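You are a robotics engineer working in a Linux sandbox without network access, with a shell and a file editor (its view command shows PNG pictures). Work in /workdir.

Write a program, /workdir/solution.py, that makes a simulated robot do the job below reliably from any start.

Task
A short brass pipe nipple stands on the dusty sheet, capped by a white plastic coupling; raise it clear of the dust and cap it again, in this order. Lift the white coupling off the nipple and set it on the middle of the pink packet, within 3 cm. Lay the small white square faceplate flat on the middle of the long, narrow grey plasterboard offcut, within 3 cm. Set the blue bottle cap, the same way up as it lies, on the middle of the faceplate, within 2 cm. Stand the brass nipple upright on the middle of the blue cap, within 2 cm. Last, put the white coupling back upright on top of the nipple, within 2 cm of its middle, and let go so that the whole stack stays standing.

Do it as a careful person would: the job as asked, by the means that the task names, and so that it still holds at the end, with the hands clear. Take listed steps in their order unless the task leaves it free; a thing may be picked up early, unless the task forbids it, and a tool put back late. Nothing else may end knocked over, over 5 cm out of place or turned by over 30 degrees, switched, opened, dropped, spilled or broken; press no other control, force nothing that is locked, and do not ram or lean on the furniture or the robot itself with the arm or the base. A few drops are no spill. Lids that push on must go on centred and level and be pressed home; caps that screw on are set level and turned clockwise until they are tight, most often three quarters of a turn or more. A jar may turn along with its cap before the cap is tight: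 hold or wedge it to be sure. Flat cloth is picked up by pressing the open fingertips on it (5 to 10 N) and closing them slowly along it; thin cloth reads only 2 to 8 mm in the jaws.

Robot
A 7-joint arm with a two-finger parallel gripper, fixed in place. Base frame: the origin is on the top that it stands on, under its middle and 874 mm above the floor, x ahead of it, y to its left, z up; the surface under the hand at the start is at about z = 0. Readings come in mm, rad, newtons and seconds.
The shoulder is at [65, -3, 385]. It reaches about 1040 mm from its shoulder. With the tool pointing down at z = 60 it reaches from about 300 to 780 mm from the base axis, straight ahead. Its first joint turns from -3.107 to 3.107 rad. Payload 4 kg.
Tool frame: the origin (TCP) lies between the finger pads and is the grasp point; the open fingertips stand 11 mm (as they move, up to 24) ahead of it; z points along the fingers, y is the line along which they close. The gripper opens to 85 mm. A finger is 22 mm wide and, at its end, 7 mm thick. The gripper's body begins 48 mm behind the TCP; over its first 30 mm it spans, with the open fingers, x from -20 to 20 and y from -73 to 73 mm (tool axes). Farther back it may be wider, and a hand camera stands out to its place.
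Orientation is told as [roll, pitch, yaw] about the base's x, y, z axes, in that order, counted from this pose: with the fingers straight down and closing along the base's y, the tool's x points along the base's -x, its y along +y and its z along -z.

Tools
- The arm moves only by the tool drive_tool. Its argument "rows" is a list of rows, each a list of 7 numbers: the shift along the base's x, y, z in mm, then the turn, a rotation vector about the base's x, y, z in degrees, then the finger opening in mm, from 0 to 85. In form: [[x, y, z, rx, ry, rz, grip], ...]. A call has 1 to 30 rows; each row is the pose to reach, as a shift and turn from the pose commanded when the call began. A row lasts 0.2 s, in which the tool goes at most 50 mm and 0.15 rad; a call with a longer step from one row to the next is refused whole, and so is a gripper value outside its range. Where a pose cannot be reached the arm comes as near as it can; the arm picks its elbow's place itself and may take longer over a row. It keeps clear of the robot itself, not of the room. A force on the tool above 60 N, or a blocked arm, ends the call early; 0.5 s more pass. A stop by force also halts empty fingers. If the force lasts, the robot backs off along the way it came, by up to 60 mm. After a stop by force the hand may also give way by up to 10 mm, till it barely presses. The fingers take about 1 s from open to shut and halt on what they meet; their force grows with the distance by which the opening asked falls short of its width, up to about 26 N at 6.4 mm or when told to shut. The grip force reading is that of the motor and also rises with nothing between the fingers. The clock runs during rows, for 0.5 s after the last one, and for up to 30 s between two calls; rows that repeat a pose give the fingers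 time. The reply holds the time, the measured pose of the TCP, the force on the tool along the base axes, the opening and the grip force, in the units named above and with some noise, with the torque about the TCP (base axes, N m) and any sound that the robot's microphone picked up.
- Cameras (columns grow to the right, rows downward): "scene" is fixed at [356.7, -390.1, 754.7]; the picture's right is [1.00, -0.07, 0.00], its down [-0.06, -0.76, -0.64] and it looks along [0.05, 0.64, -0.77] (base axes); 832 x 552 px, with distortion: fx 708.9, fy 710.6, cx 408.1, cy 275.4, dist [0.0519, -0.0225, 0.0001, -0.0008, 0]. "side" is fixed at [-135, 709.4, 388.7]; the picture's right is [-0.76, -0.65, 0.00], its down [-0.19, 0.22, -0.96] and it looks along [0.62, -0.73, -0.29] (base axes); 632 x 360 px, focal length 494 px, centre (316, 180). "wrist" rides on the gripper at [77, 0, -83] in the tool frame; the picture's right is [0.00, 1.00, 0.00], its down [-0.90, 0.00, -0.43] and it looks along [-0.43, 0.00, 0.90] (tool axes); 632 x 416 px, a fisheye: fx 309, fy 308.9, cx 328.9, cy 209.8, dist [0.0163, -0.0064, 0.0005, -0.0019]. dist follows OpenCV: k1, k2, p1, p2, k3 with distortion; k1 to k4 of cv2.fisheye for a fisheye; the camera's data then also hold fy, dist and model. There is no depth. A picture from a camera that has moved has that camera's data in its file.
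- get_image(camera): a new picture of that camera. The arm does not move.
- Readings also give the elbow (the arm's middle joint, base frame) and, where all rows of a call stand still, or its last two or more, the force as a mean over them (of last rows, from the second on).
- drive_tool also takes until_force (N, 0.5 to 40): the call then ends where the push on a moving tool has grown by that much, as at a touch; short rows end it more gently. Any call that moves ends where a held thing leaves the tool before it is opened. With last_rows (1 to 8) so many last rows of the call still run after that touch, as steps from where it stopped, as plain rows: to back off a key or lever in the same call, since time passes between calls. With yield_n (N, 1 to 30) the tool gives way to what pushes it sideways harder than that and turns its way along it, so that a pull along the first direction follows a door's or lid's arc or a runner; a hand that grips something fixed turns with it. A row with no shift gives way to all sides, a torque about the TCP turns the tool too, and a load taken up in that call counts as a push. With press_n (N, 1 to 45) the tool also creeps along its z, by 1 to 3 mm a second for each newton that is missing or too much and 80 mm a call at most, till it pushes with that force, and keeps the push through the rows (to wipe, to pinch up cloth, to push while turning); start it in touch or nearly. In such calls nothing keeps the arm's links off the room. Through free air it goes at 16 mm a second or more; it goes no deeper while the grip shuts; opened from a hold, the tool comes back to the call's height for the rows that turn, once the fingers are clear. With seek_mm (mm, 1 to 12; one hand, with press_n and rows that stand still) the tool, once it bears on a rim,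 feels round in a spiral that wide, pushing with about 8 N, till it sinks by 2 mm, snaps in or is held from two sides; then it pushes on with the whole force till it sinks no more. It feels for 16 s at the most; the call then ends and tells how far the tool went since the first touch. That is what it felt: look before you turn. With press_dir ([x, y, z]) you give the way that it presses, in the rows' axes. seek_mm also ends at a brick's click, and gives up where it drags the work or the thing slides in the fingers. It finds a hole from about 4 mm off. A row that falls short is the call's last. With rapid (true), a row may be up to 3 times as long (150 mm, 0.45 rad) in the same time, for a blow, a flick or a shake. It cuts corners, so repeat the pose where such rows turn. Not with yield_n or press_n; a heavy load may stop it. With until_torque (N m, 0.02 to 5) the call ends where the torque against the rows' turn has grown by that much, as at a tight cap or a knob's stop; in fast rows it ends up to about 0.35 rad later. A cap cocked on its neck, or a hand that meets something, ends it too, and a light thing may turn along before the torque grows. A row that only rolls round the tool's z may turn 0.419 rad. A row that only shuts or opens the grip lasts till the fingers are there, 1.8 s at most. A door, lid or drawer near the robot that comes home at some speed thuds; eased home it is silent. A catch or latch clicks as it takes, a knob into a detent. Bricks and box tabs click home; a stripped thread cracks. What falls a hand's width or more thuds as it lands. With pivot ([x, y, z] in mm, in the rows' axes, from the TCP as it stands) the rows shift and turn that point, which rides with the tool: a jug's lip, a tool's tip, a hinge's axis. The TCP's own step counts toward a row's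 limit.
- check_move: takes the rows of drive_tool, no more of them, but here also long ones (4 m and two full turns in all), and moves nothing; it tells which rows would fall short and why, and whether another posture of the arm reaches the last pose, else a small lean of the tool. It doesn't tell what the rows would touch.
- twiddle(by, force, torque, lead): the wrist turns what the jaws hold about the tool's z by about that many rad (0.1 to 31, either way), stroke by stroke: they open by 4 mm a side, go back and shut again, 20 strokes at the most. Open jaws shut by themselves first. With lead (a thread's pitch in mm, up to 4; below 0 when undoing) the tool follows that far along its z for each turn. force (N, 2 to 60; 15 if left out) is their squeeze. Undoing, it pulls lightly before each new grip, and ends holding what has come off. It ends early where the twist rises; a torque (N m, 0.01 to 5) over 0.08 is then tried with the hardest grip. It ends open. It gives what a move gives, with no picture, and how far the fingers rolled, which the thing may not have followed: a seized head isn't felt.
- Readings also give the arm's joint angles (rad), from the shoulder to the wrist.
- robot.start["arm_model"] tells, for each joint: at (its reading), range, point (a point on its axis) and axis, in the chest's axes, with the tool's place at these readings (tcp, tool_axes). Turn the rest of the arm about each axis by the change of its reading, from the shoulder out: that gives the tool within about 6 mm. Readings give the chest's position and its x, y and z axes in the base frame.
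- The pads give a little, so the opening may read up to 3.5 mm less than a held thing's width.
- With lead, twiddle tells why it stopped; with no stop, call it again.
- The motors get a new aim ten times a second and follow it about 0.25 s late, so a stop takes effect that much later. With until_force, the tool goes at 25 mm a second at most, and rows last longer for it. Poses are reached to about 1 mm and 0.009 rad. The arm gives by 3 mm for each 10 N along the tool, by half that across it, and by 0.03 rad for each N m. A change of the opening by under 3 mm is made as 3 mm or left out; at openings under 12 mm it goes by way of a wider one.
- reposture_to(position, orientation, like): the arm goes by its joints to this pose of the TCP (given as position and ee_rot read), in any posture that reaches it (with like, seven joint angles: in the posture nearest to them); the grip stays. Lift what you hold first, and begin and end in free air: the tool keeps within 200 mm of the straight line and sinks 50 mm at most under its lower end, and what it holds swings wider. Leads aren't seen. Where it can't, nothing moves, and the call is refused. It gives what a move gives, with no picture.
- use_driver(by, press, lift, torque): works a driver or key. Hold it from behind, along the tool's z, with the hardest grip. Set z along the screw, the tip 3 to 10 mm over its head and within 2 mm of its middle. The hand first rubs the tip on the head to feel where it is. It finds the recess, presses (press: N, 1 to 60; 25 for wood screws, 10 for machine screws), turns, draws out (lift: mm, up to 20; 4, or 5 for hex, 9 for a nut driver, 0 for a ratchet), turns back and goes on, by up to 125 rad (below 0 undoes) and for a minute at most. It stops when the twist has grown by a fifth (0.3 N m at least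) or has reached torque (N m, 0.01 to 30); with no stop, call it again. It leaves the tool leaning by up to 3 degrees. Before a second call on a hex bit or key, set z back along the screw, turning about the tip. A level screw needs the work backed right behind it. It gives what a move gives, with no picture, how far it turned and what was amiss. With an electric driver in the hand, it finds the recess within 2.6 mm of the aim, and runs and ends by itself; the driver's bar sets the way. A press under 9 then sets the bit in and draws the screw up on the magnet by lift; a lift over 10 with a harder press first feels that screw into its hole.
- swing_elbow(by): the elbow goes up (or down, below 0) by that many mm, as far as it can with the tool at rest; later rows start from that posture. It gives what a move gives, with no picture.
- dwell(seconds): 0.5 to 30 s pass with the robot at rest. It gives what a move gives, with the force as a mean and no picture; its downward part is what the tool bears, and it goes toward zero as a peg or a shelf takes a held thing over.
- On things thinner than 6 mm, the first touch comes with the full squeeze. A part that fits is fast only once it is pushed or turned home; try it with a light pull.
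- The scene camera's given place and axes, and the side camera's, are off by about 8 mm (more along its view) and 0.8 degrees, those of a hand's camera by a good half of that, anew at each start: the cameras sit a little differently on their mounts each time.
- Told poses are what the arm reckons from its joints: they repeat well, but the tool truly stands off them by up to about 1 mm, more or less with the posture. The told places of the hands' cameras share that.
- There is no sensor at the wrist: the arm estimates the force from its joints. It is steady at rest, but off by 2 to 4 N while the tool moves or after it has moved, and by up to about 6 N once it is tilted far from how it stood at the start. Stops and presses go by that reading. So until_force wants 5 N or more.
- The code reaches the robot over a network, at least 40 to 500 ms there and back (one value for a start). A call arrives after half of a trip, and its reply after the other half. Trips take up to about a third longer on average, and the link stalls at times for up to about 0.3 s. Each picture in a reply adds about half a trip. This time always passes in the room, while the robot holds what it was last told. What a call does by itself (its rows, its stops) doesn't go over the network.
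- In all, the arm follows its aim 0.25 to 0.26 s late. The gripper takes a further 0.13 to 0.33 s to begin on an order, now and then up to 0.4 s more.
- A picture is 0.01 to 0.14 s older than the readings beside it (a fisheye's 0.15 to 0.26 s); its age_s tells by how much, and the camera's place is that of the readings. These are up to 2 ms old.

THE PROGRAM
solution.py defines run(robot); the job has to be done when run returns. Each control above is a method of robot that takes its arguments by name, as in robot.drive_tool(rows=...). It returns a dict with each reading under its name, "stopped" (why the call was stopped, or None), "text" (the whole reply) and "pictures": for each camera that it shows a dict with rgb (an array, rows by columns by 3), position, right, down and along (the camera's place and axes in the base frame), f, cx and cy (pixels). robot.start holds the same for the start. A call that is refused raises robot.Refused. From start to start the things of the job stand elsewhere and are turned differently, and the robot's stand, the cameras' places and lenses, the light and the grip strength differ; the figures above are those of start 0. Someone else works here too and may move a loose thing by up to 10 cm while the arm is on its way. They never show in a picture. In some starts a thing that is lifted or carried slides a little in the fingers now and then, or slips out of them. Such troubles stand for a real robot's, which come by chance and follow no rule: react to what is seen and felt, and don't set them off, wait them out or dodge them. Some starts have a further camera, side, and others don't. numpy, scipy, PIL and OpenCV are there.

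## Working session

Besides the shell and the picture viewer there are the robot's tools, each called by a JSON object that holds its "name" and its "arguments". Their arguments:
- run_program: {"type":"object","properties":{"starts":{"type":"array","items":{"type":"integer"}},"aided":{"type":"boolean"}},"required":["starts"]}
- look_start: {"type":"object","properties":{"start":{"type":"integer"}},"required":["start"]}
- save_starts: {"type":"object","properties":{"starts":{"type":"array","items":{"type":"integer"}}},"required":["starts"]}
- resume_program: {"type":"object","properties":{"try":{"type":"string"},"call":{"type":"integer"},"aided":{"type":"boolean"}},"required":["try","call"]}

Start 0 reads:
clock: 0.0
position: [242.3, 398.7, 334.5]
ee_rot: [0.0, 0.0, -0.002]
force: [0.0, 0.0, 0.0]
moment: [0.0, 0.0, 0.0]
opening: 85.1
grasp_force: 0.0
joint angles: [1.07, 0.377, -0.098, 1.63, 0.04, 1.136, 1.963]
elbow: [139.1, 132.9, 776.1]
chest position: [-0.1, 0.0, 384.9]
chest axes: [[1.0, -0.0004, 0.0], [0.0004, 1.0, 0.0], [0.0, 0.0, 1.0]]
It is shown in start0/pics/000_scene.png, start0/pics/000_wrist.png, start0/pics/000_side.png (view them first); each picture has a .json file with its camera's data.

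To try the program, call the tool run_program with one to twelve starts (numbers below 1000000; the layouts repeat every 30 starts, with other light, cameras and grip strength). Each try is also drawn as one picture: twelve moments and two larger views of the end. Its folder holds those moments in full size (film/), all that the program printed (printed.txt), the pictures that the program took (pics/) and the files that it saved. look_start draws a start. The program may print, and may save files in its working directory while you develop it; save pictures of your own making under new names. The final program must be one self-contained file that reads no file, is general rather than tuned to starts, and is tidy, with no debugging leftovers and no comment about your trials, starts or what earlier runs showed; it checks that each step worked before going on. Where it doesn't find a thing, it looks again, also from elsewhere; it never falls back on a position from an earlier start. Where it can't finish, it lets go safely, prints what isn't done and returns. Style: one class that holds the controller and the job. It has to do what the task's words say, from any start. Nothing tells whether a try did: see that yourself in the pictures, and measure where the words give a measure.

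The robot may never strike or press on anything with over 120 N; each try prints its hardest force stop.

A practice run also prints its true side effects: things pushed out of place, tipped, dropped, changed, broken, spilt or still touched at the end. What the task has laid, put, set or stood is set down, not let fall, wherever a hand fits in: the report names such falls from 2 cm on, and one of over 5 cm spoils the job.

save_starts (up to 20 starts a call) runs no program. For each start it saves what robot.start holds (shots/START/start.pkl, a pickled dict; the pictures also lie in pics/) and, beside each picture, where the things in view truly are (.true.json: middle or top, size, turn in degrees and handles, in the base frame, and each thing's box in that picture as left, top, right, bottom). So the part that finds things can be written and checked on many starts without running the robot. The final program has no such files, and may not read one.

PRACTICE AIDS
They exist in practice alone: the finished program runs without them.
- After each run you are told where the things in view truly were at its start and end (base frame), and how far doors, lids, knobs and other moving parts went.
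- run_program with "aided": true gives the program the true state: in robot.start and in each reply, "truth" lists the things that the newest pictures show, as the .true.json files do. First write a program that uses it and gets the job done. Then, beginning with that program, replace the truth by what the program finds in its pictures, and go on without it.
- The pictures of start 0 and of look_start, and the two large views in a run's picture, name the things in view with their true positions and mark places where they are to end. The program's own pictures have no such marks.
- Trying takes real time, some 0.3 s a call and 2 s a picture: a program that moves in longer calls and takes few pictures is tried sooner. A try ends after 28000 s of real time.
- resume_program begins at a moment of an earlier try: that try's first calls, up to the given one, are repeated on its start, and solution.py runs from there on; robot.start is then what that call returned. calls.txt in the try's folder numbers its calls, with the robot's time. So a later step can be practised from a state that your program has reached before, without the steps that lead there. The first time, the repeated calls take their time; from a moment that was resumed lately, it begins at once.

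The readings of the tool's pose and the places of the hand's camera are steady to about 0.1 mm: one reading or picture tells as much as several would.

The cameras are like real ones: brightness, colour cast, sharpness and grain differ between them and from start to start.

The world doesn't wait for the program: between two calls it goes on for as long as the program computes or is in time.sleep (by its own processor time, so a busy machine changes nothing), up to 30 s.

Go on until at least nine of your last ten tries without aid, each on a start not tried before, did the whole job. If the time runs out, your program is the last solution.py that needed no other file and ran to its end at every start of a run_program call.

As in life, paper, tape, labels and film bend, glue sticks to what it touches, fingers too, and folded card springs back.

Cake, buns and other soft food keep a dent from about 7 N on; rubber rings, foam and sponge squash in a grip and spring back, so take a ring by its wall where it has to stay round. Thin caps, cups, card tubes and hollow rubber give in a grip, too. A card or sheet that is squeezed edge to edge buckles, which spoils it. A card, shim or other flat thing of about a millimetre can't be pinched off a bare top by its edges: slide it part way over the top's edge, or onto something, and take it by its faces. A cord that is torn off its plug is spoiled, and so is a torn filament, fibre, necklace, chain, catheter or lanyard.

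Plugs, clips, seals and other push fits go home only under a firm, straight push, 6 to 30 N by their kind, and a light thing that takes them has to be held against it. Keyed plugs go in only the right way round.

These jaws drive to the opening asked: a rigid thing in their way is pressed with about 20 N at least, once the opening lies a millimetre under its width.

```bash
cd /workdir; ls -laR . | head -50; cat start0/pics/*.json; python3 -c "import cv2, numpy, scipy; print(cv2.__version__, numpy.__version__, scipy.__version__)"; nproc; free -g
```

```text
.:
total 16
drwxr-xr-x  4 agent agent 4096 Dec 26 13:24 .
drwxr-xr-x 22 root  root  4096 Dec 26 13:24 ..
drwxr-xr-x  2 agent agent 4096 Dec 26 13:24 pics
drwxr-xr-x  3 agent agent 4096 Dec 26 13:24 start0

./pics:
total 8
drwxr-xr-x 2 agent agent 4096 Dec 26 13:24 .
drwxr-xr-x 4 agent agent 4096 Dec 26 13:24 ..

./start0:
total 12
drwxr-xr-x 3 agent agent 4096 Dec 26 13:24 .
drwxr-xr-x 4 agent agent 4096 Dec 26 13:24 ..
drwxr-xr-x 2 agent agent 4096 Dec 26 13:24 pics

./start0/pics:
total 1128
drwxr-xr-x 2 agent agent   4096 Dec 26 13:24 .
drwxr-xr-x 3 agent agent   4096 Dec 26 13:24 ..
-rw-r--r-- 1 agent agent    274 Jan  1  1970 000_scene.json
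-rw-r--r-- 1 agent agent 497747 Jan  1  1970 000_scene.png
-rw-r--r-- 1 agent agent    197 Jan  1  1970 000_side.json
-rw-r--r-- 1 agent agent 315390 Jan  1  1970 000_side.png
-rw-r--r-- 1 agent agent    269 Jan  1  1970 000_wrist.json
-rw-r--r-- 1 agent agent 316424 Jan  1  1970 000_wrist.png
{"position": [356.7, -390.1, 754.7], "right": [0.9973, -0.0737, 0.0], "down": [-0.0564, -0.7631, -0.6438], "along": [0.0475, 0.642, -0.7652], "f": 708.9, "cx": 408.1, "cy": 275.4, "fy": 710.6, "dist": [0.0519, -0.0225, 0.0001, -0.0008, 0], "model": "radial", "age_s": 0.105}{"position": [-135.0, 709.4, 388.7], "right": [-0.7604, -0.6494, 0.0], "down": [-0.1853, 0.2169, -0.9584], "along": [0.6224, -0.7288, -0.2853], "f": 494.5, "cx": 316.0, "cy": 180.0, "age_s": 0.115}{"position": [164.6, 398.2, 418.2], "right": [0.0009, 1.0, -0.0006], "down": [0.9024, -0.0005, 0.431], "along": [0.431, -0.0009, -0.9024], "f": 309.0, "cx": 328.9, "cy": 209.8, "fy": 308.9, "dist": [0.0163, -0.0064, 0.0005, -0.0019], "model": "fisheye", "age_s": 0.178}4.12.0 2.3.5 1.16.1
2
               total        used        free      shared  buff/cache   available
Mem:               3           0           3           0           0           3
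Swap:              0           0           0
```

View /workdir/start0/pics/000_scene.png

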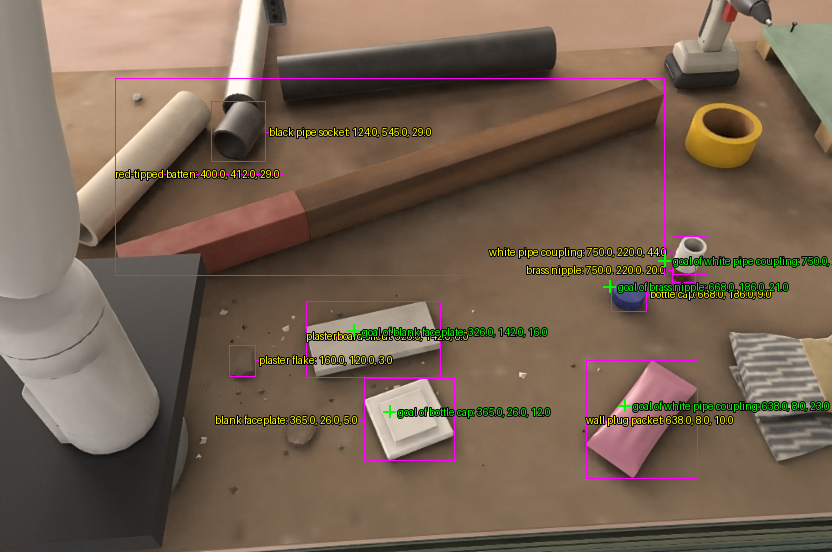

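View /workdir/start0/pics/000_wrist.png

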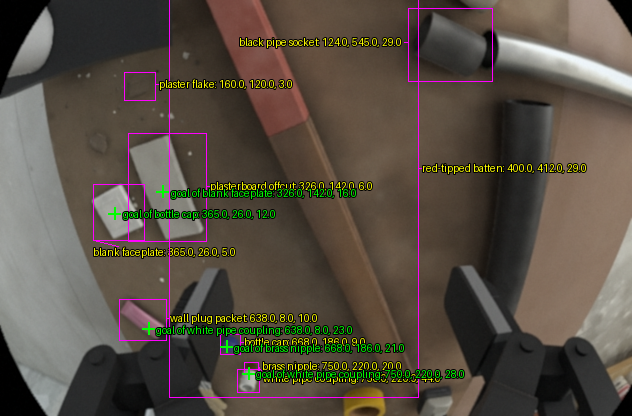

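View /workdir/start0/pics/000_side.png

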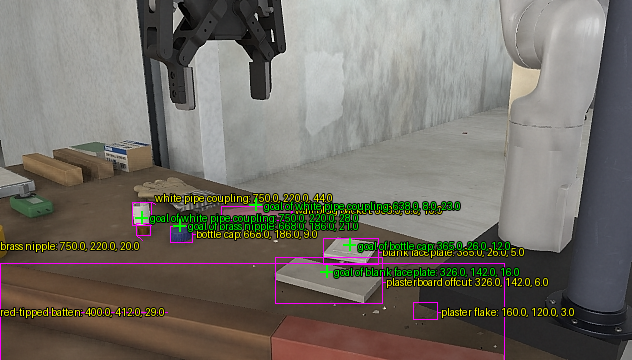

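{"name": "save_starts", "arguments": {"starts": [0,1,2,3,4,5,6,7,8,9,10,11,12,13,14,15,16,17,18,19]}}

```text
shots/0: start.pkl, pics/000_scene.true.json, pics/000_wrist.true.json, pics/000_side.true.json
shots/1: start.pkl, pics/000_scene.true.json, pics/000_wrist.true.json, pics/000_side.true.json
shots/2: start.pkl, pics/000_scene.true.json, pics/000_wrist.true.json, pics/000_side.true.json
shots/3: start.pkl, pics/000_scene.true.json, pics/000_wrist.true.json, pics/000_side.true.json
shots/4: start.pkl, pics/000_scene.true.json, pics/000_wrist.true.json, pics/000_side.true.json
shots/5: start.pkl, pics/000_scene.true.json, pics/000_wrist.true.json, pics/000_side.true.json
shots/6: start.pkl, pics/000_scene.true.json, pics/000_wrist.true.json, pics/000_side.true.json
shots/7: start.pkl, pics/000_scene.true.json, pics/000_wrist.true.json, pics/000_side.true.json
shots/8: start.pkl, pics/000_scene.true.json, pics/000_wrist.true.json, pics/000_side.true.json
shots/9: start.pkl, pics/000_scene.true.json, pics/000_wrist.true.json, pics/000_side.true.json
shots/10: start.pkl, pics/000_scene.true.json, pics/000_wrist.true.json, pics/000_side.true.json
shots/11: start.pkl, pics/000_scene.true.json, pics/000_wrist.true.json, pics/000_side.true.json
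shots/12: start.pkl, pics/000_scene.true.json, pics/000_wrist.true.json, pics/000_side.true.json
shots/13: start.pkl, pics/000_scene.true.json, pics/000_wrist.true.json, pics/000_side.true.json
shots/14: start.pkl, pics/000_scene.true.json, pics/000_wrist.true.json, pics/000_side.true.json
shots/15: start.pkl, pics/000_scene.true.json, pics/000_wrist.true.json, pics/000_side.true.json
shots/16: start.pkl, pics/000_scene.true.json, pics/000_wrist.true.json, pics/000_side.true.json
shots/17: start.pkl, pics/000_scene.true.json, pics/000_wrist.true.json, pics/000_side.true.json
shots/18: start.pkl, pics/000_scene.true.json, pics/000_wrist.true.json, pics/000_side.true.json
shots/19: start.pkl, pics/000_scene.true.json, pics/000_wrist.true.json, pics/000_side.true.json
```

```bash
cd /workdir; ls shots/0 shots/0/pics; cat shots/0/pics/000_scene.true.json; echo; python3 -c "
import pickle
s=pickle.load(open('shots/0/start.pkl','rb'))
for k,v in s.items():
    if k=='pictures':
        for c,p in v.items(): print(c,{a:(b if a!='rgb' else b.shape) for a,b in p.items()})
    else: print(k,repr(v))
"
```

```text
shots/0:
pics
start.pkl

shots/0/pics:
000_scene.json
000_scene.png
000_scene.true.json
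000_side.json
000_side.png
000_side.true.json
000_wrist.json
000_wrist.png
000_wrist.true.json
{"time_s": 0.0, "things": [{"name": "white pipe coupling", "centre": [750.0, 220.0, 44.0], "size": [32.0, 30.0, 38.0], "yaw": 180.0, "tilt": 0, "foot_top_z": [25.0, 63.0], "box": [673, 236, 707, 274]}, {"name": "wall plug packet", "centre": [638.0, 8.0, 10.0], "size": [60.0, 150.0, 20.0], "yaw": -45.0, "tilt": 0, "foot_top_z": [0.0, 20.0], "box": [586, 360, 697, 478]}, {"name": "blank faceplate", "centre": [365.0, 26.0, 5.0], "size": [82.0, 82.0, 9.0], "yaw": 109.0, "tilt": 0, "foot_top_z": [0.0, 9.0], "box": [364, 378, 454, 460]}, {"name": "plasterboard offcut", "centre": [326.0, 142.0, 6.0], "size": [160.0, 70.0, 12.0], "yaw": -169.0, "tilt": 0, "foot_top_z": [0.0, 13.0], "box": [306, 301, 440, 377]}, {"name": "bottle cap", "centre": [668.0, 186.0, 9.0], "size": [41.0, 40.0, 18.0], "yaw": -163.0, "tilt": 0, "foot_top_z": [0.0, 18.0], "box": [611, 279, 646, 311]}, {"name": "brass nipple", "centre": [750.0, 220.0, 20.0], "size": [30.0, 26.0, 40.0], "yaw": 180.0, "tilt": 0, "foot_top_z": [0.0, 40.0], "box": [672, 264, 695, 282]}, {"name": "red-tipped batten", "centre": [400.0, 412.0, 29.0], "size": [860.0, 50.0, 58.0], "yaw": -159.0, "tilt": 0, "foot_top_z": [0.0, 58.0], "box": [115, 78, 664, 275]}, {"name": "black pipe socket", "centre": [124.0, 545.0, 29.0], "size": [80.0, 89.0, 57.0], "yaw": 180.0, "tilt": 0, "foot_top_z": [0.0, 57.0], "box": [211, 101, 265, 161]}, {"name": "plaster flake", "centre": [160.0, 120.0, 3.0], "size": [46.0, 32.0, 6.0], "yaw": -71.0, "tilt": 0, "foot_top_z": [0.0, 6.0], "box": [229, 345, 255, 376]}]}
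stopped None
text 'clock: 0.0\nposition: [242.3, 398.7, 334.5]\nee_rot: [0.0, 0.0, -0.002]\nforce: [0.0, 0.0, 0.0]\nmoment: [0.0, 0.0, 0.0]\nopening: 85.1\ngrasp_force: 0.0\njoint angles: [1.07, 0.377, -0.098, 1.63, 0.04, 1.136, 1.963]\nelbow: [139.1, 132.9, 776.1]\nchest position: [-0.1, 0.0, 384.9]\nchest axes: [[1.0, -0.0004, 0.0], [0.0004, 1.0, 0.0], [0.0, 0.0, 1.0]]'
clock 0.0
position [242.3, 398.7, 334.5]
ee_rot [0.0, 0.0, -0.002]
force [0.0, 0.0, 0.0]
moment [0.0, 0.0, 0.0]
opening 85.1
grasp_force 0.0
joint angles [1.07, 0.377, -0.098, 1.63, 0.04, 1.136, 1.963]
elbow [139.1, 132.9, 776.1]
chest position [-0.1, 0.0, 384.9]
chest axes [[1.0, -0.0004, 0.0], [0.0004, 1.0, 0.0], [0.0, 0.0, 1.0]]
scene {'position': array([ 356.7, -390.1,  754.7]), 'right': array([ 0.9973, -0.0737,  0.    ]), 'down': array([-0.0564, -0.7631, -0.6438]), 'along': array([ 0.0475,  0.642 , -0.7652]), 'f': 708.9, 'cx': 408.1, 'cy': 275.4, 'fy': 710.6, 'dist': array([ 0.0519, -0.0225,  0.0001, -0.0008,  0.    ]), 'model': 'radial', 'age_s': 0.105, 'rgb': (552, 832, 3)}
wrist {'position': array([164.6, 398.2, 418.2]), 'right': array([ 9.e-04,  1.e+00, -6.e-04]), 'down': array([ 9.024e-01, -5.000e-04,  4.310e-01]), 'along': array([ 4.310e-01, -9.000e-04, -9.024e-01]), 'f': 309.0, 'cx': 328.9, 'cy': 209.8, 'fy': 308.9, 'dist': array([ 0.0163, -0.0064,  0.0005, -0.0019]), 'model': 'fisheye', 'age_s': 0.178, 'rgb': (416, 632, 3)}
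side {'position': array([-135. ,  709.4,  388.7]), 'right': array([-0.7604, -0.6494,  0.    ]), 'down': array([-0.1853,  0.2169, -0.9584]), 'along': array([ 0.6224, -0.7288, -0.2853]), 'f': 494.5, 'cx': 316.0, 'cy': 180.0, 'age_s': 0.115, 'rgb': (360, 632, 3)}
arm_model {'at': [1.06936, 0.37717, -0.09774, 1.63031, 0.03979, 1.13656, 1.96367], 'range': [[-3.05433, 3.05433], [-2.19911, 2.19911], [-3.05433, 3.05433], [0.03491, 2.53073], [-3.05433, 3.05433], [-2.04204, 2.04204], [-3.05433, 3.05433]], 'point': [[60.0, 0.0, -128.3], [64.7, -2.6, 0.0], [107.5, 62.3, 195.6], [138.9, 132.7, 391.5], [205.6, 309.9, 303.9], [242.3, 398.7, 259.3], [242.2, 398.7, 91.9]], 'axis': [[0.0, 0.0, 1.0], [-0.8769, 0.4807, 0.0], [-0.177, -0.3229, -0.9297], [-0.9163, 0.3988, 0.036], [-0.348, -0.8376, 0.4211], [-0.9235, 0.3836, -0.0002], [0.0, 0.0005, 1.0]], 'slides': [False, False, False, False, False, False, False], 'tcp': [242.2, 398.6, -50.2], 'tool_axes': [[-1.0, 0.0009, 0.0], [0.0009, 1.0, -0.0005], [0.0, -0.0005, -1.0]]}
```

{"name": "save_starts", "arguments": {"starts": [20,21,22,23,24,25,26,27,28,29,30,31,32,33,34,35,36,37,38,39]}}

```text
shots/20: start.pkl, pics/000_scene.true.json, pics/000_wrist.true.json, pics/000_side.true.json
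shots/21: start.pkl, pics/000_scene.true.json, pics/000_wrist.true.json, pics/000_side.true.json
shots/22: start.pkl, pics/000_scene.true.json, pics/000_wrist.true.json, pics/000_side.true.json
shots/23: start.pkl, pics/000_scene.true.json, pics/000_wrist.true.json, pics/000_side.true.json
shots/24: start.pkl, pics/000_scene.true.json, pics/000_wrist.true.json, pics/000_side.true.json
shots/25: start.pkl, pics/000_scene.true.json, pics/000_wrist.true.json, pics/000_side.true.json
shots/26: start.pkl, pics/000_scene.true.json, pics/000_wrist.true.json, pics/000_side.true.json
shots/27: start.pkl, pics/000_scene.true.json, pics/000_wrist.true.json, pics/000_side.true.json
shots/28: start.pkl, pics/000_scene.true.json, pics/000_wrist.true.json, pics/000_side.true.json
shots/29: start.pkl, pics/000_scene.true.json, pics/000_wrist.true.json, pics/000_side.true.json
shots/30: start.pkl, pics/000_scene.true.json, pics/000_wrist.true.json, pics/000_side.true.json
shots/31: start.pkl, pics/000_scene.true.json, pics/000_wrist.true.json, pics/000_side.true.json
shots/32: start.pkl, pics/000_scene.true.json, pics/000_wrist.true.json, pics/000_side.true.json
shots/33: start.pkl, pics/000_scene.true.json, pics/000_wrist.true.json, pics/000_side.true.json
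shots/34: start.pkl, pics/000_scene.true.json, pics/000_wrist.true.json, pics/000_side.true.json
shots/35: start.pkl, pics/000_scene.true.json, pics/000_wrist.true.json, pics/000_side.true.json
shots/36: start.pkl, pics/000_scene.true.json, pics/000_wrist.true.json, pics/000_side.true.json
shots/37: start.pkl, pics/000_scene.true.json, pics/000_wrist.true.json, pics/000_side.true.json
shots/38: start.pkl, pics/000_scene.true.json, pics/000_wrist.true.json, pics/000_side.true.json
shots/39: start.pkl, pics/000_scene.true.json, pics/000_wrist.true.json, pics/000_side.true.json
```

```bash
cd /workdir; mkdir -p dev; cat > dev/sum.py <<'E'
import pickle,json,glob,os
import numpy as np
for i in sorted(int(x) for x in os.listdir('shots')):
    s=pickle.load(open(f'shots/{i}/start.pkl','rb'))
    T={}
    for f in glob.glob(f'shots/{i}/pics/*.true.json'):
        for t in json.load(open(f))['things']:
            T.setdefault(t['name'],t)
            if 'scene' in f: T[t['name']]['sc']=1
    print(i,s['position'],s['ee_rot'],list(s['pictures']),s['pictures']['scene']['position'],s['pictures']['scene']['rgb'].shape)
    for n in ['white pipe coupling','brass nipple','bottle cap','blank faceplate','plasterboard offcut','wall plug packet']:
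        t=T.get(n)
        print('    ',n,t and (t['centre'],t['size'],t['yaw'],t['foot_top_z'],t.get('sc')))
    print('     others',[n for n in T if n not in ['white pipe coupling','brass nipple','bottle cap','blank faceplate','plasterboard offcut','wall plug packet']])
E
python3 dev/sum.py | head -130
```

```text
0 [242.3, 398.7, 334.5] [0.0, 0.0, -0.002] ['scene', 'wrist', 'side'] [ 356.7 -390.1  754.7] (552, 832, 3)
     white pipe coupling ([750.0, 220.0, 44.0], [32.0, 30.0, 38.0], 180.0, [25.0, 63.0], 1)
     brass nipple ([750.0, 220.0, 20.0], [30.0, 26.0, 40.0], 180.0, [0.0, 40.0], 1)
     bottle cap ([668.0, 186.0, 9.0], [41.0, 40.0, 18.0], -163.0, [0.0, 18.0], 1)
     blank faceplate ([365.0, 26.0, 5.0], [82.0, 82.0, 9.0], 109.0, [0.0, 9.0], 1)
     plasterboard offcut ([326.0, 142.0, 6.0], [160.0, 70.0, 12.0], -169.0, [0.0, 13.0], 1)
     wall plug packet ([638.0, 8.0, 10.0], [60.0, 150.0, 20.0], -45.0, [0.0, 20.0], 1)
     others ['red-tipped batten', 'black pipe socket', 'plaster flake']
1 [465.0, 207.0, 252.4] [0.0, -0.002, -0.002] ['scene', 'wrist', 'side'] [ 780.6 -408.5  691.3] (552, 832, 3)
     white pipe coupling ([750.0, 220.0, 44.0], [32.0, 30.0, 38.0], 180.0, [25.0, 63.0], 1)
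     brass nipple ([750.0, 220.0, 20.0], [30.0, 26.0, 40.0], 180.0, [0.0, 40.0], 1)
     bottle cap ([650.0, 98.0, 9.0], [41.0, 40.0, 18.0], 176.0, [0.0, 18.0], 1)
     blank faceplate ([444.0, 68.0, 5.0], [82.0, 82.0, 9.0], -57.0, [0.0, 9.0], 1)
     plasterboard offcut ([480.0, 220.0, 6.0], [160.0, 70.0, 12.0], 180.0, [0.0, 13.0], 1)
     wall plug packet ([643.0, -28.0, 10.0], [60.0, 150.0, 20.0], 173.0, [0.0, 20.0], 1)
     others ['red-tipped batten', 'plaster flake']
2 [505.6, -197.4, 350.3] [0.0, 0.0, -0.002] ['scene', 'wrist', 'side'] [105.7 536.  652.6] (552, 832, 3)
     white pipe coupling ([750.0, 220.0, 44.0], [32.0, 30.0, 38.0], 180.0, [25.0, 63.0], 1)
     brass nipple ([750.0, 220.0, 20.0], [30.0, 26.0, 40.0], 180.0, [0.0, 40.0], 1)
     bottle cap ([511.0, 123.0, 9.0], [41.0, 40.0, 18.0], -123.0, [0.0, 18.0], 1)
     blank faceplate ([444.0, 24.0, 5.0], [82.0, 82.0, 9.0], 29.0, [0.0, 9.0], 1)
     plasterboard offcut ([480.0, 220.0, 6.0], [160.0, 70.0, 12.0], 180.0, [0.0, 13.0], 1)
     wall plug packet ([637.0, 83.0, 10.0], [60.0, 150.0, 20.0], -166.0, [0.0, 20.0], 1)
     others []
3 [462.6, -284.5, 340.8] [0.0, 0.0, 0.0] ['scene', 'wrist', 'side'] [188.  581.  730.8] (552, 832, 3)
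     white pipe coupling ([750.0, 220.0, 44.0], [32.0, 30.0, 38.0], 180.0, [25.0, 63.0], 1)
     brass nipple ([750.0, 220.0, 20.0], [30.0, 26.0, 40.0], 180.0, [0.0, 40.0], 1)
     bottle cap ([592.0, 145.0, 9.0], [41.0, 40.0, 18.0], -121.0, [0.0, 18.0], 1)
     blank faceplate ([454.0, 23.0, 5.0], [82.0, 82.0, 9.0], -107.0, [0.0, 9.0], 1)
     plasterboard offcut ([385.0, 138.0, 6.0], [160.0, 70.0, 12.0], -179.0, [0.0, 13.0], 1)
     wall plug packet ([576.0, -47.0, 10.0], [60.0, 150.0, 20.0], -4.0, [0.0, 20.0], 1)
     others []
4 [324.5, 321.6, 291.5] [0.0, 0.0, -0.002] ['scene', 'wrist', 'side'] [1036.9 -153.9  655.7] (552, 832, 3)
     white pipe coupling ([750.0, 220.0, 44.0], [32.0, 30.0, 38.0], 180.0, [25.0, 63.0], 1)
     brass nipple ([750.0, 220.0, 20.0], [30.0, 26.0, 40.0], 180.0, [0.0, 40.0], 1)
     bottle cap ([633.0, 188.0, 9.0], [41.0, 40.0, 18.0], -106.0, [0.0, 18.0], 1)
     blank faceplate ([367.0, 8.0, 5.0], [82.0, 82.0, 9.0], 83.0, [0.0, 9.0], 1)
     plasterboard offcut ([480.0, 220.0, 6.0], [160.0, 70.0, 12.0], 180.0, [0.0, 13.0], 1)
     wall plug packet ([506.0, -51.0, 10.0], [60.0, 150.0, 20.0], -35.0, [0.0, 20.0], 1)
     others ['red-tipped batten', 'plaster flake', 'black pipe socket']
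5 [386.1, -194.6, 220.9] [0.0, 0.0, 0.0] ['scene', 'wrist', 'side'] [470.4 736.5 586.5] (552, 832, 3)
     white pipe coupling ([750.0, 220.0, 44.0], [32.0, 30.0, 38.0], 180.0, [25.0, 63.0], 1)
     brass nipple ([750.0, 220.0, 20.0], [30.0, 26.0, 40.0], 180.0, [0.0, 40.0], 1)
     bottle cap ([683.0, 190.0, 9.0], [41.0, 40.0, 18.0], -73.0, [0.0, 18.0], 1)
     blank faceplate ([391.0, -41.0, 5.0], [82.0, 82.0, 9.0], 81.0, [0.0, 9.0], 1)
     plasterboard offcut ([439.0, 149.0, 6.0], [160.0, 70.0, 12.0], 19.0, [0.0, 13.0], 1)
     wall plug packet ([585.0, -37.0, 10.0], [60.0, 150.0, 20.0], -139.0, [0.0, 20.0], 1)
     others ['plaster flake']
6 [503.4, -204.6, 345.6] [0.0, 0.0, 0.0] ['scene', 'wrist', 'side'] [1164.7  -84.   611.7] (552, 832, 3)
     white pipe coupling ([750.0, 220.0, 44.0], [32.0, 30.0, 38.0], 180.0, [25.0, 63.0], 1)
     brass nipple ([750.0, 220.0, 20.0], [30.0, 26.0, 40.0], 180.0, [0.0, 40.0], 1)
     bottle cap ([604.0, 143.0, 9.0], [41.0, 40.0, 18.0], 145.0, [0.0, 18.0], 1)
     blank faceplate ([395.0, 117.0, 5.0], [82.0, 82.0, 9.0], 102.0, [0.0, 9.0], 1)
     plasterboard offcut ([480.0, 220.0, 6.0], [160.0, 70.0, 12.0], 180.0, [0.0, 13.0], 1)
     wall plug packet ([511.0, 12.0, 10.0], [60.0, 150.0, 20.0], 162.0, [0.0, 20.0], 1)
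     others []
7 [445.8, 352.7, 298.1] [0.0, 0.0, 0.0] ['scene', 'wrist', 'side'] [980.9 -12.  711.3] (552, 832, 3)
     white pipe coupling ([750.0, 220.0, 44.0], [32.0, 30.0, 38.0], 180.0, [25.0, 63.0], 1)
     brass nipple ([750.0, 220.0, 20.0], [30.0, 26.0, 40.0], 180.0, [0.0, 40.0], 1)
     bottle cap ([567.0, 127.0, 9.0], [41.0, 40.0, 18.0], -57.0, [0.0, 18.0], 1)
     blank faceplate ([427.0, -19.0, 5.0], [82.0, 82.0, 9.0], 171.0, [0.0, 9.0], 1)
     plasterboard offcut ([480.0, 220.0, 6.0], [160.0, 70.0, 12.0], 180.0, [0.0, 13.0], 1)
     wall plug packet ([649.0, -29.0, 10.0], [60.0, 150.0, 20.0], -95.0, [0.0, 20.0], 1)
     others ['red-tipped batten', 'black waste pipe']
8 [539.8, 44.8, 282.7] [0.002, -0.002, -0.004] ['scene', 'wrist', 'side'] [194.4 585.8 724.9] (552, 832, 3)
     white pipe coupling ([750.0, 220.0, 44.0], [32.0, 30.0, 38.0], 180.0, [25.0, 63.0], 1)
     brass nipple ([750.0, 220.0, 20.0], [30.0, 26.0, 40.0], 180.0, [0.0, 40.0], 1)
     bottle cap ([554.0, 186.0, 9.0], [41.0, 40.0, 18.0], -134.0, [0.0, 18.0], 1)
     blank faceplate ([433.0, -30.0, 5.0], [82.0, 82.0, 9.0], 169.0, [0.0, 9.0], 1)
     plasterboard offcut ([395.0, 83.0, 6.0], [160.0, 70.0, 12.0], -3.0, [0.0, 13.0], 1)
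     wall plug packet ([618.0, 4.0, 10.0], [60.0, 150.0, 20.0], 47.0, [0.0, 20.0], 1)
     others ['plaster flake', 'work gloves']
9 [368.5, 297.4, 280.9] [0.002, -0.002, 0.0] ['scene', 'wrist', 'side'] [1047.9  167.   687.6] (552, 832, 3)
     white pipe coupling ([750.0, 220.0, 44.0], [32.0, 30.0, 38.0], 180.0, [25.0, 63.0], 1)
     brass nipple ([750.0, 220.0, 20.0], [30.0, 26.0, 40.0], 180.0, [0.0, 40.0], 1)
     bottle cap ([638.0, 134.0, 9.0], [41.0, 40.0, 18.0], -122.0, [0.0, 18.0], 1)
     blank faceplate ([399.0, -52.0, 5.0], [82.0, 82.0, 9.0], 9.0, [0.0, 9.0], 1)
     plasterboard offcut ([474.0, 153.0, 6.0], [160.0, 70.0, 12.0], 174.0, [0.0, 13.0], 1)
     wall plug packet ([575.0, -38.0, 10.0], [60.0, 150.0, 20.0], -152.0, [0.0, 20.0], 1)
     others ['red-tipped batten', 'plaster flake', 'black pipe socket']
10 [450.8, 94.3, 350.3] [0.0, 0.0, 0.0] ['scene', 'wrist', 'side'] [ 169.1 -378.5  816.9] (552, 832, 3)
     white pipe coupling ([750.0, 220.0, 44.0], [32.0, 30.0, 38.0], 180.0, [25.0, 63.0], 1)
     brass nipple ([750.0, 220.0, 20.0], [30.0, 26.0, 40.0], 180.0, [0.0, 40.0], 1)
     bottle cap ([669.0, 168.0, 9.0], [41.0, 40.0, 18.0], 107.0, [0.0, 18.0], 1)
     blank faceplate ([418.0, -44.0, 5.0], [82.0, 82.0, 9.0], -4.0, [0.0, 9.0], 1)
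     plasterboard offcut ([356.0, 101.0, 6.0], [160.0, 70.0, 12.0], -45.0, [0.0, 13.0], 1)
     wall plug packet ([601.0, 12.0, 10.0], [60.0, 150.0, 20.0], -145.0, [0.0, 20.0], 1)
     others ['plaster flake']
11 [466.1, 151.3, 255.2] [0.0, 0.0, 0.0] ['scene', 'wrist', 'side'] [ 565.2 -437.3  789.9] (552, 832, 3)
     white pipe coupling ([750.0, 220.0, 44.0], [32.0, 30.0, 38.0], 180.0, [25.0, 63.0], 1)
     brass nipple ([750.0, 220.0, 20.0], [30.0, 26.0, 40.0], 180.0, [0.0, 40.0], 1)
     bottle cap ([722.0, 109.0, 9.0], [41.0, 40.0, 18.0], 35.0, [0.0, 18.0], 1)
     blank faceplate ([418.0, -2.0, 5.0], [82.0, 82.0, 9.0], 55.0, [0.0, 9.0], 1)
     plasterboard offcut ([405.0, 157.0, 6.0], [160.0, 70.0, 12.0], 174.0, [0.0, 13.0], 1)
     wall plug packet ([565.0, -37.0, 10.0], [60.0, 150.0, 20.0], -166.0, [0.0, 20.0], 1)
     others ['red-tipped batten', 'plaster flake']
12 [451.2, 86.6, 350.8] [0.0, -0.001, -0.002] ['scene', 'wrist', 'side'] [ 17.3 547.  634. ] (552, 832, 3)
     white pipe coupling ([750.0, 220.0, 44.0], [32.0, 30.0, 38.0], 180.0, [25.0, 63.0], 1)
     brass nipple ([750.0, 220.0, 20.0], [30.0, 26.0, 40.0], 180.0, [0.0, 40.0], 1)
     bottle cap ([680.0, 185.0, 9.0], [41.0, 40.0, 18.0], -164.0, [0.0, 18.0], 1)
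     blank faceplate ([594.0, 22.0, 5.0], [82.0, 82.0, 9.0], -33.0, [0.0, 9.0], 1)
     plasterboard offcut ([480.0, 220.0, 6.0], [160.0, 70.0, 12.0], 180.0, [0.0, 13.0], 1)
     wall plug packet ([430.0, 72.0, 10.0], [60.0, 150.0, 20.0], 95.0, [0.0, 20.0], 1)
     others ['plaster flake']
13 [363.5, 404.5, 252.4] [0.0, 0.0, -0.002] ['scene', 'wrist', 'side'] [711.  561.4 800.2] (552, 832, 3)
     white pipe coupling ([750.0, 220.0, 44.0], [32.0, 30.0, 38.0], 180.0, [25.0, 63.0], 1)
     brass nipple ([750.0, 220.0, 20.0], [30.0, 26.0, 40.0], 180.0, [0.0, 40.0], 1)
     bottle cap ([680.0, 191.0, 9.0], [41.0, 40.0, 18.0], -9.0, [0.0, 18.0], 1)
     blank faceplate ([435.0, 10.0, 5.0], [82.0, 82.0, 9.0], -13.0, [0.0, 9.0], 1)
     plasterboard offcut ([423.0, 154.0, 6.0], [160.0, 70.0, 12.0], -157.0, [0.0, 13.0], 1)
     wall plug packet ([669.0, -31.0, 10.0], [60.0, 150.0, 20.0], 58.0, [0.0, 20.0], 1)
     others ['red-tipped batten', 'black pipe socket', 'black waste pipe', 'plaster flake']
14 [616.9, -111.1, 196.9] [0.0, -0.002, -0.002] ['scene', 'wrist', 'side'] [ 136.4 -528.1  561.8] (552, 832, 3)
     white pipe coupling ([700.0, 220.0, 44.0], [32.0, 30.0, 38.0], 180.0, [25.0, 63.0], 1)
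     brass nipple ([700.0, 220.0, 20.0], [30.0, 26.0, 40.0], 180.0, [0.0, 40.0], 1)
     bottle cap ([630.0, 195.0, 9.0], [41.0, 40.0, 18.0], -173.0, [0.0, 18.0], 1)
     blank faceplate ([403.0, -42.0, 5.0], [82.0, 82.0, 9.0], 81.0, [0.0, 9.0], 1)
     plasterboard offcut ([430.0, 220.0, 6.0], [160.0, 70.0, 12.0], 180.0, [0.0, 13.0], 1)
     wall plug packet ([468.0, 87.0, 10.0], [60.0, 150.0, 20.0], -96.0, [0.0, 20.0], 1)
     others ['work gloves']
15 [525.1, -140.1, 310.3] [0.0, 0.0, 0.0] ['scene', 'wrist', 'side'] [572.1 721.9 559.5] (552, 832, 3)
     white pipe coupling ([750.0, 220.0, 44.0], [32.0, 30.0, 38.0], 180.0, [25.0, 63.0], 1)
     brass nipple ([750.0, 220.0, 20.0], [30.0, 26.0, 40.0], 180.0, [0.0, 40.0], 1)
     bottle cap ([691.0, 151.0, 9.0], [41.0, 40.0, 18.0], -51.0, [0.0, 18.0], 1)
     blank faceplate ([411.0, -8.0, 5.0], [82.0, 82.0, 9.0], 97.0, [0.0, 9.0], 1)
     plasterboard offcut ([480.0, 220.0, 6.0], [160.0, 70.0, 12.0], 180.0, [0.0, 13.0], 1)
     wall plug packet ([625.0, 26.0, 10.0], [60.0, 150.0, 20.0], 28.0, [0.0, 20.0], 1)
     others ['plaster flake']
16 [512.1, -182.9, 323.1] [-0.002, -0.002, -0.002] ['scene', 'wrist', 'side'] [ 40.  644.8 573.4] (552, 832, 3)
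     white pipe coupling ([750.0, 220.0, 44.0], [32.0, 30.0, 38.0], 180.0, [25.0, 63.0], 1)Traceback (most recent call last):
  File "/workdir/dev/sum.py", line 10, in <module>
    print(i,s['position'],s['ee_rot'],list(s['pictures']),s['pictures']['scene']['position'],s['pictures']['scene']['rgb'].shape)
    ~~~~~^^^^^^^^^^^^^^^^^^^^^^^^^^^^^^^^^^^^^^^^^^^^^^^^^^^^^^^^^^^^^^^^^^^^^^^^^^^^^^^^^^^^^^^^^^^^^^^^^^^^^^^^^^^^^^^^^^^^^^^^
BrokenPipeError: [Errno 32] Broken pipe
```

```bash
cd /workdir; cat > dev/sum2.py <<'E'
import pickle,json,glob,os
import numpy as np, cv2
for i in sorted(int(x) for x in os.listdir('shots')):
    s=pickle.load(open(f'shots/{i}/start.pkl','rb'))
    T={}
    for f in glob.glob(f'shots/{i}/pics/*.true.json'):
        for t in json.load(open(f))['things']:
            T.setdefault(t['name'],t)
            if 'scene' in f: T[t['name']]['sc']=1
    o=f"{i:2d} "
    for n in ['white pipe coupling','bottle cap','blank faceplate','plasterboard offcut','wall plug packet']:
        t=T.get(n)
        o+= f"| {t['centre'][0]:4.0f} {t['centre'][1]:4.0f} {t['yaw']:5.0f} {'' if t.get('sc') else 'X'}" if t else '| none '
    print(o, s['arm_model']['point'][0], len(s['pictures']))
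for k,cam in enumerate(['scene']):
  for b in range(0,36,12):
    ims=[cv2.resize(cv2.imread(f'shots/{i}/pics/000_{cam}.png'),(624,414),interpolation=cv2.INTER_AREA) for i in range(b,b+12)]
    for i,im in enumerate(ims): cv2.putText(im,str(b+i),(5,25),0,0.9,(0,255,255),2)
    cv2.imwrite(f'dev/m_{cam}_{b}.jpg',np.vstack([np.hstack(ims[r*3:r*3+3]) for r in range(4)]))
E
python3 dev/sum2.py
```

```text
 0 |  750  220   180 |  668  186  -163 |  365   26   109 |  326  142  -169 |  638    8   -45  [60.0, 0.0, -128.3] 3
 1 |  750  220   180 |  650   98   176 |  444   68   -57 |  480  220   180 |  643  -28   173  [60.0, 0.0, -128.3] 3
 2 |  750  220   180 |  511  123  -123 |  444   24    29 |  480  220   180 |  637   83  -166  [60.0, 0.0, -128.3] 3
 3 |  750  220   180 |  592  145  -121 |  454   23  -107 |  385  138  -179 |  576  -47    -4  [60.0, 0.0, -128.3] 3
 4 |  750  220   180 |  633  188  -106 |  367    8    83 |  480  220   180 |  506  -51   -35  [60.0, 0.0, -128.3] 3
 5 |  750  220   180 |  683  190   -73 |  391  -41    81 |  439  149    19 |  585  -37  -139  [60.0, 0.0, -128.3] 3
 6 |  750  220   180 |  604  143   145 |  395  117   102 |  480  220   180 |  511   12   162  [60.0, 0.0, -128.3] 3
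 7 |  750  220   180 |  567  127   -57 |  427  -19   171 |  480  220   180 |  649  -29   -95  [60.0, 0.0, -128.3] 3
 8 |  750  220   180 |  554  186  -134 |  433  -30   169 |  395   83    -3 |  618    4    47  [60.0, 0.0, -128.3] 3
 9 |  750  220   180 |  638  134  -122 |  399  -52     9 |  474  153   174 |  575  -38  -152  [60.0, 0.0, -128.3] 3
10 |  750  220   180 |  669  168   107 |  418  -44    -4 |  356  101   -45 |  601   12  -145  [60.0, 0.0, -128.3] 3
11 |  750  220   180 |  722  109    35 |  418   -2    55 |  405  157   174 |  565  -37  -166  [60.0, 0.0, -128.3] 3
12 |  750  220   180 |  680  185  -164 |  594   22   -33 |  480  220   180 |  430   72    95  [60.0, 0.0, -128.3] 3
13 |  750  220   180 |  680  191    -9 |  435   10   -13 |  423  154  -157 |  669  -31    58  [60.0, 0.0, -128.3] 3
14 |  700  220   180 |  630  195  -173 |  403  -42    81 |  430  220   180 |  468   87   -96  [60.0, 0.0, -128.3] 3
15 |  750  220   180 |  691  151   -51 |  411   -8    97 |  480  220   180 |  625   26    28  [60.0, 0.0, -128.3] 3
16 |  750  220   180 |  665  102   -37 |  396  -61    91 |  362  123   107 |  635  -34   -58  [60.0, 0.0, -128.3] 3
17 |  750  220   180 |  529   70   -63 |  372  -66    61 |  366  124   -43 |  653  -10    25  [60.0, 0.0, -128.3] 3
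18 |  700  220   180 |  632  135    77 |  395   47  -126 |  430  220   180 |  529   19  -173  [60.0, 0.0, -128.3] 3
19 |  750  220   180 |  679  156    30 |  298  171    96 |  494  126   177 |  469  -36    38  [60.0, 0.0, -128.3] 3
20 |  750  220   180 |  706  170  -100 |  359  -58    91 |  485  147    17 |  499  -51  -133  [60.0, 0.0, -128.3] 3
21 |  750  220   180 |  733  167   -62 |  376   -3   140 |  324  128    -9 |  666  -11   -31  [60.0, 0.0, -128.3] 3
22 |  700  220   180 |  626  131  -179 |  409  -69    57 |  372  124   -71 |  624   -8   -35  [60.0, 0.0, -128.3] 3
23 |  750  220   180 |  548  130   -15 |  435   35   -77 |  480  220   180 |  685   98  -177  [60.0, 0.0, -128.3] 3
24 |  750  220   180 |  685  106  -179 |  421  -62    65 |  385  122  -180 |  570  -12   -69  [60.0, 0.0, -128.3] 3
25 |  750  220   180 |  674  173   -78 |  403   -6   -84 |  348  149   151 |  670   18   116  [60.0, 0.0, -128.3] 3
26 |  750  220   180 |  712   76  -100 |  470   15   -91 |  480  220   180 |  621  -25  -177  [60.0, 0.0, -128.3] 3
27 |  750  220   180 |  674  142   119 |  359   49   -24 |  507  176  -178 |  489   41   -17  [60.0, 0.0, -128.3] 3
28 |  700  220   180 |  644  177  -130 |  415  -31   -71 |  339  101    23 |  589   18    42  [60.0, 0.0, -128.3] 3
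29 |  700  220   180 |  476  107   -14 |  364  -28   -70 |  374  125  -113 |  539  -59   105  [60.0, 0.0, -128.3] 3
30 |  750  220   180 |  668  186  -163 |  365   26   109 |  326  142  -169 |  638    8   -45  [60.0, 0.0, -128.3] 3
31 |  750  220   180 |  650   98   176 |  444   68   -57 |  480  220   180 |  643  -28   173  [60.0, 0.0, -128.3] 3
32 |  750  220   180 |  511  123  -123 |  444   24    29 |  480  220   180 |  637   83  -166  [60.0, 0.0, -128.3] 3
33 |  750  220   180 |  592  145  -121 |  454   23  -107 |  385  138  -179 |  576  -47    -4  [60.0, 0.0, -128.3] 3
34 |  750  220   180 |  633  188  -106 |  367    8    83 |  480  220   180 |  506  -51   -35  [60.0, 0.0, -128.3] 3
35 |  750  220   180 |  683  190   -73 |  391  -41    81 |  439  149    18 |  585  -37  -139  [60.0, 0.0, -128.3] 3
36 |  750  220   180 |  604  143   145 |  395  117   102 |  480  220   180 |  511   12   162  [60.0, 0.0, -128.3] 3
37 |  750  220   180 |  567  127   -57 |  427  -19   171 |  480  220   180 |  649  -29   -95  [60.0, 0.0, -128.3] 3
38 |  750  220   180 |  554  186  -134 |  433  -30   169 |  395   83    -3 |  618    4    47  [60.0, 0.0, -128.3] 3
39 |  750  220   180 |  638  134  -122 |  399  -52     9 |  474  153   174 |  575  -38  -152  [60.0, 0.0, -128.3] 3
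```

View /workdir/dev/m_scene_0.jpg

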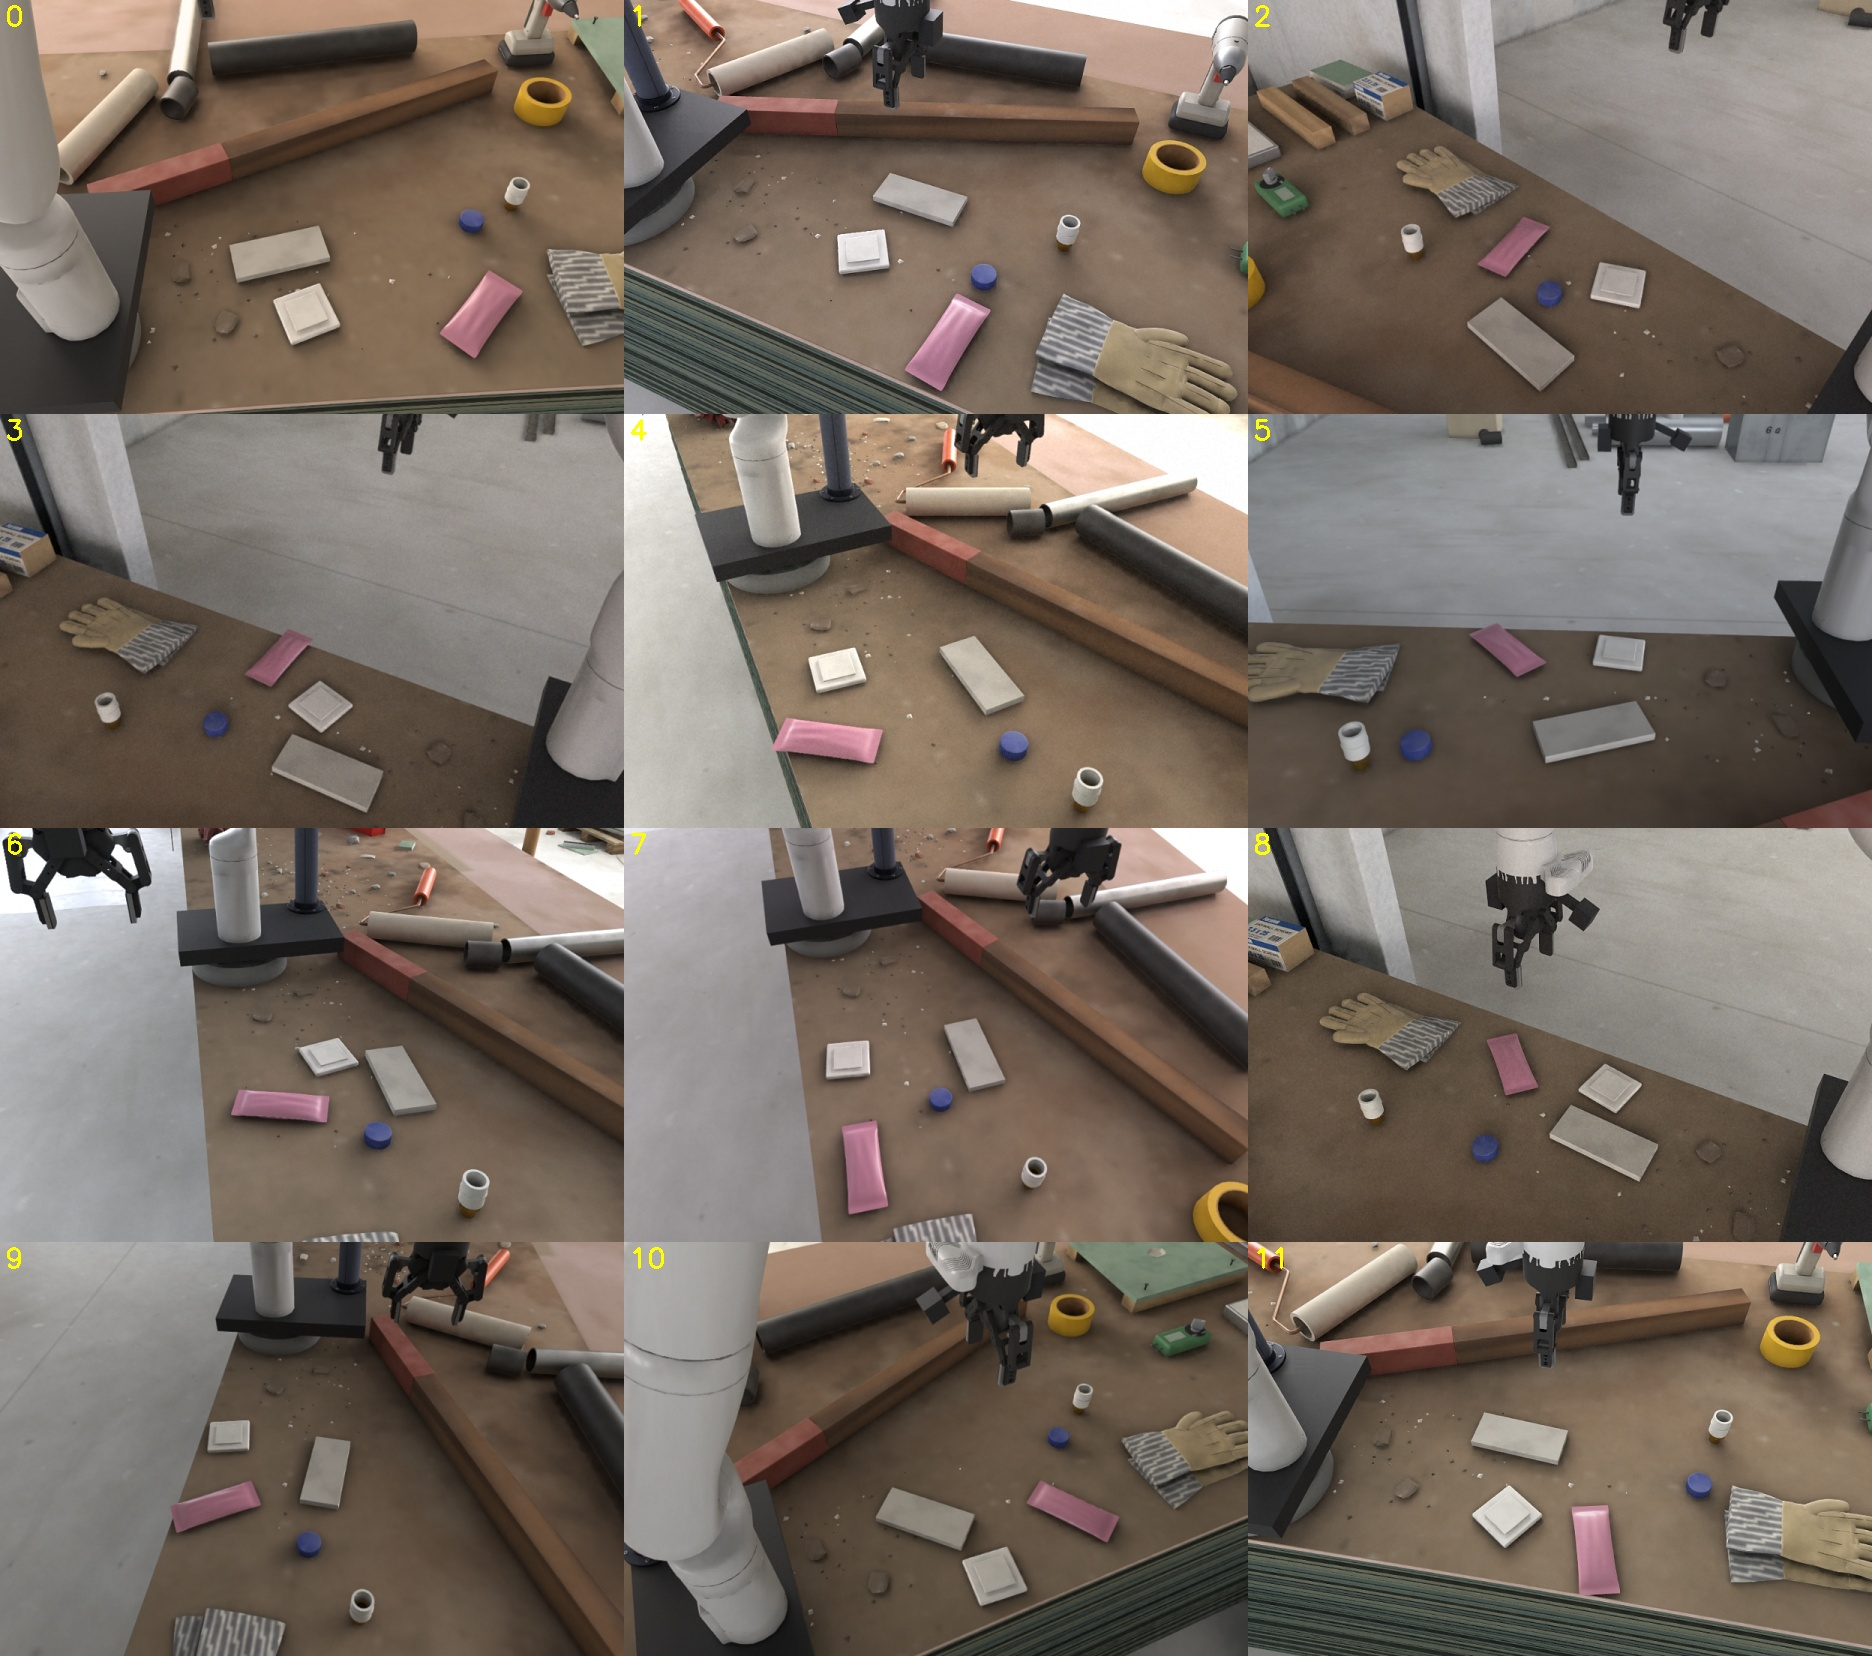

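```bash
cd /workdir; cat > dev/crop.py <<'E'
import json,cv2,numpy as np
rows=[]
for n in ['white pipe coupling','bottle cap','blank faceplate','wall plug packet']:
    r=[]
    for i in [0,1,4,5,6,11]:
        im=cv2.imread(f'shots/{i}/pics/000_scene.png')
        t=[t for t in json.load(open(f'shots/{i}/pics/000_scene.true.json'))['things'] if t['name']==n][0]
        b=t['box'];c=((b[0]+b[2])/2,(b[1]+b[3])/2+ (8 if 'coup' in n else 0));h={'w':45,'b':55}[n[0]] if 'packet' not in n else 85
        r.append(cv2.resize(cv2.getRectSubPix(im,(2*h,2*h),c),(310,310),interpolation=cv2.INTER_CUBIC))
    rows.append(np.hstack(r))
cv2.imwrite('dev/c.jpg',np.vstack(rows))
E
python3 dev/crop.py
```

```text
(no output)
```

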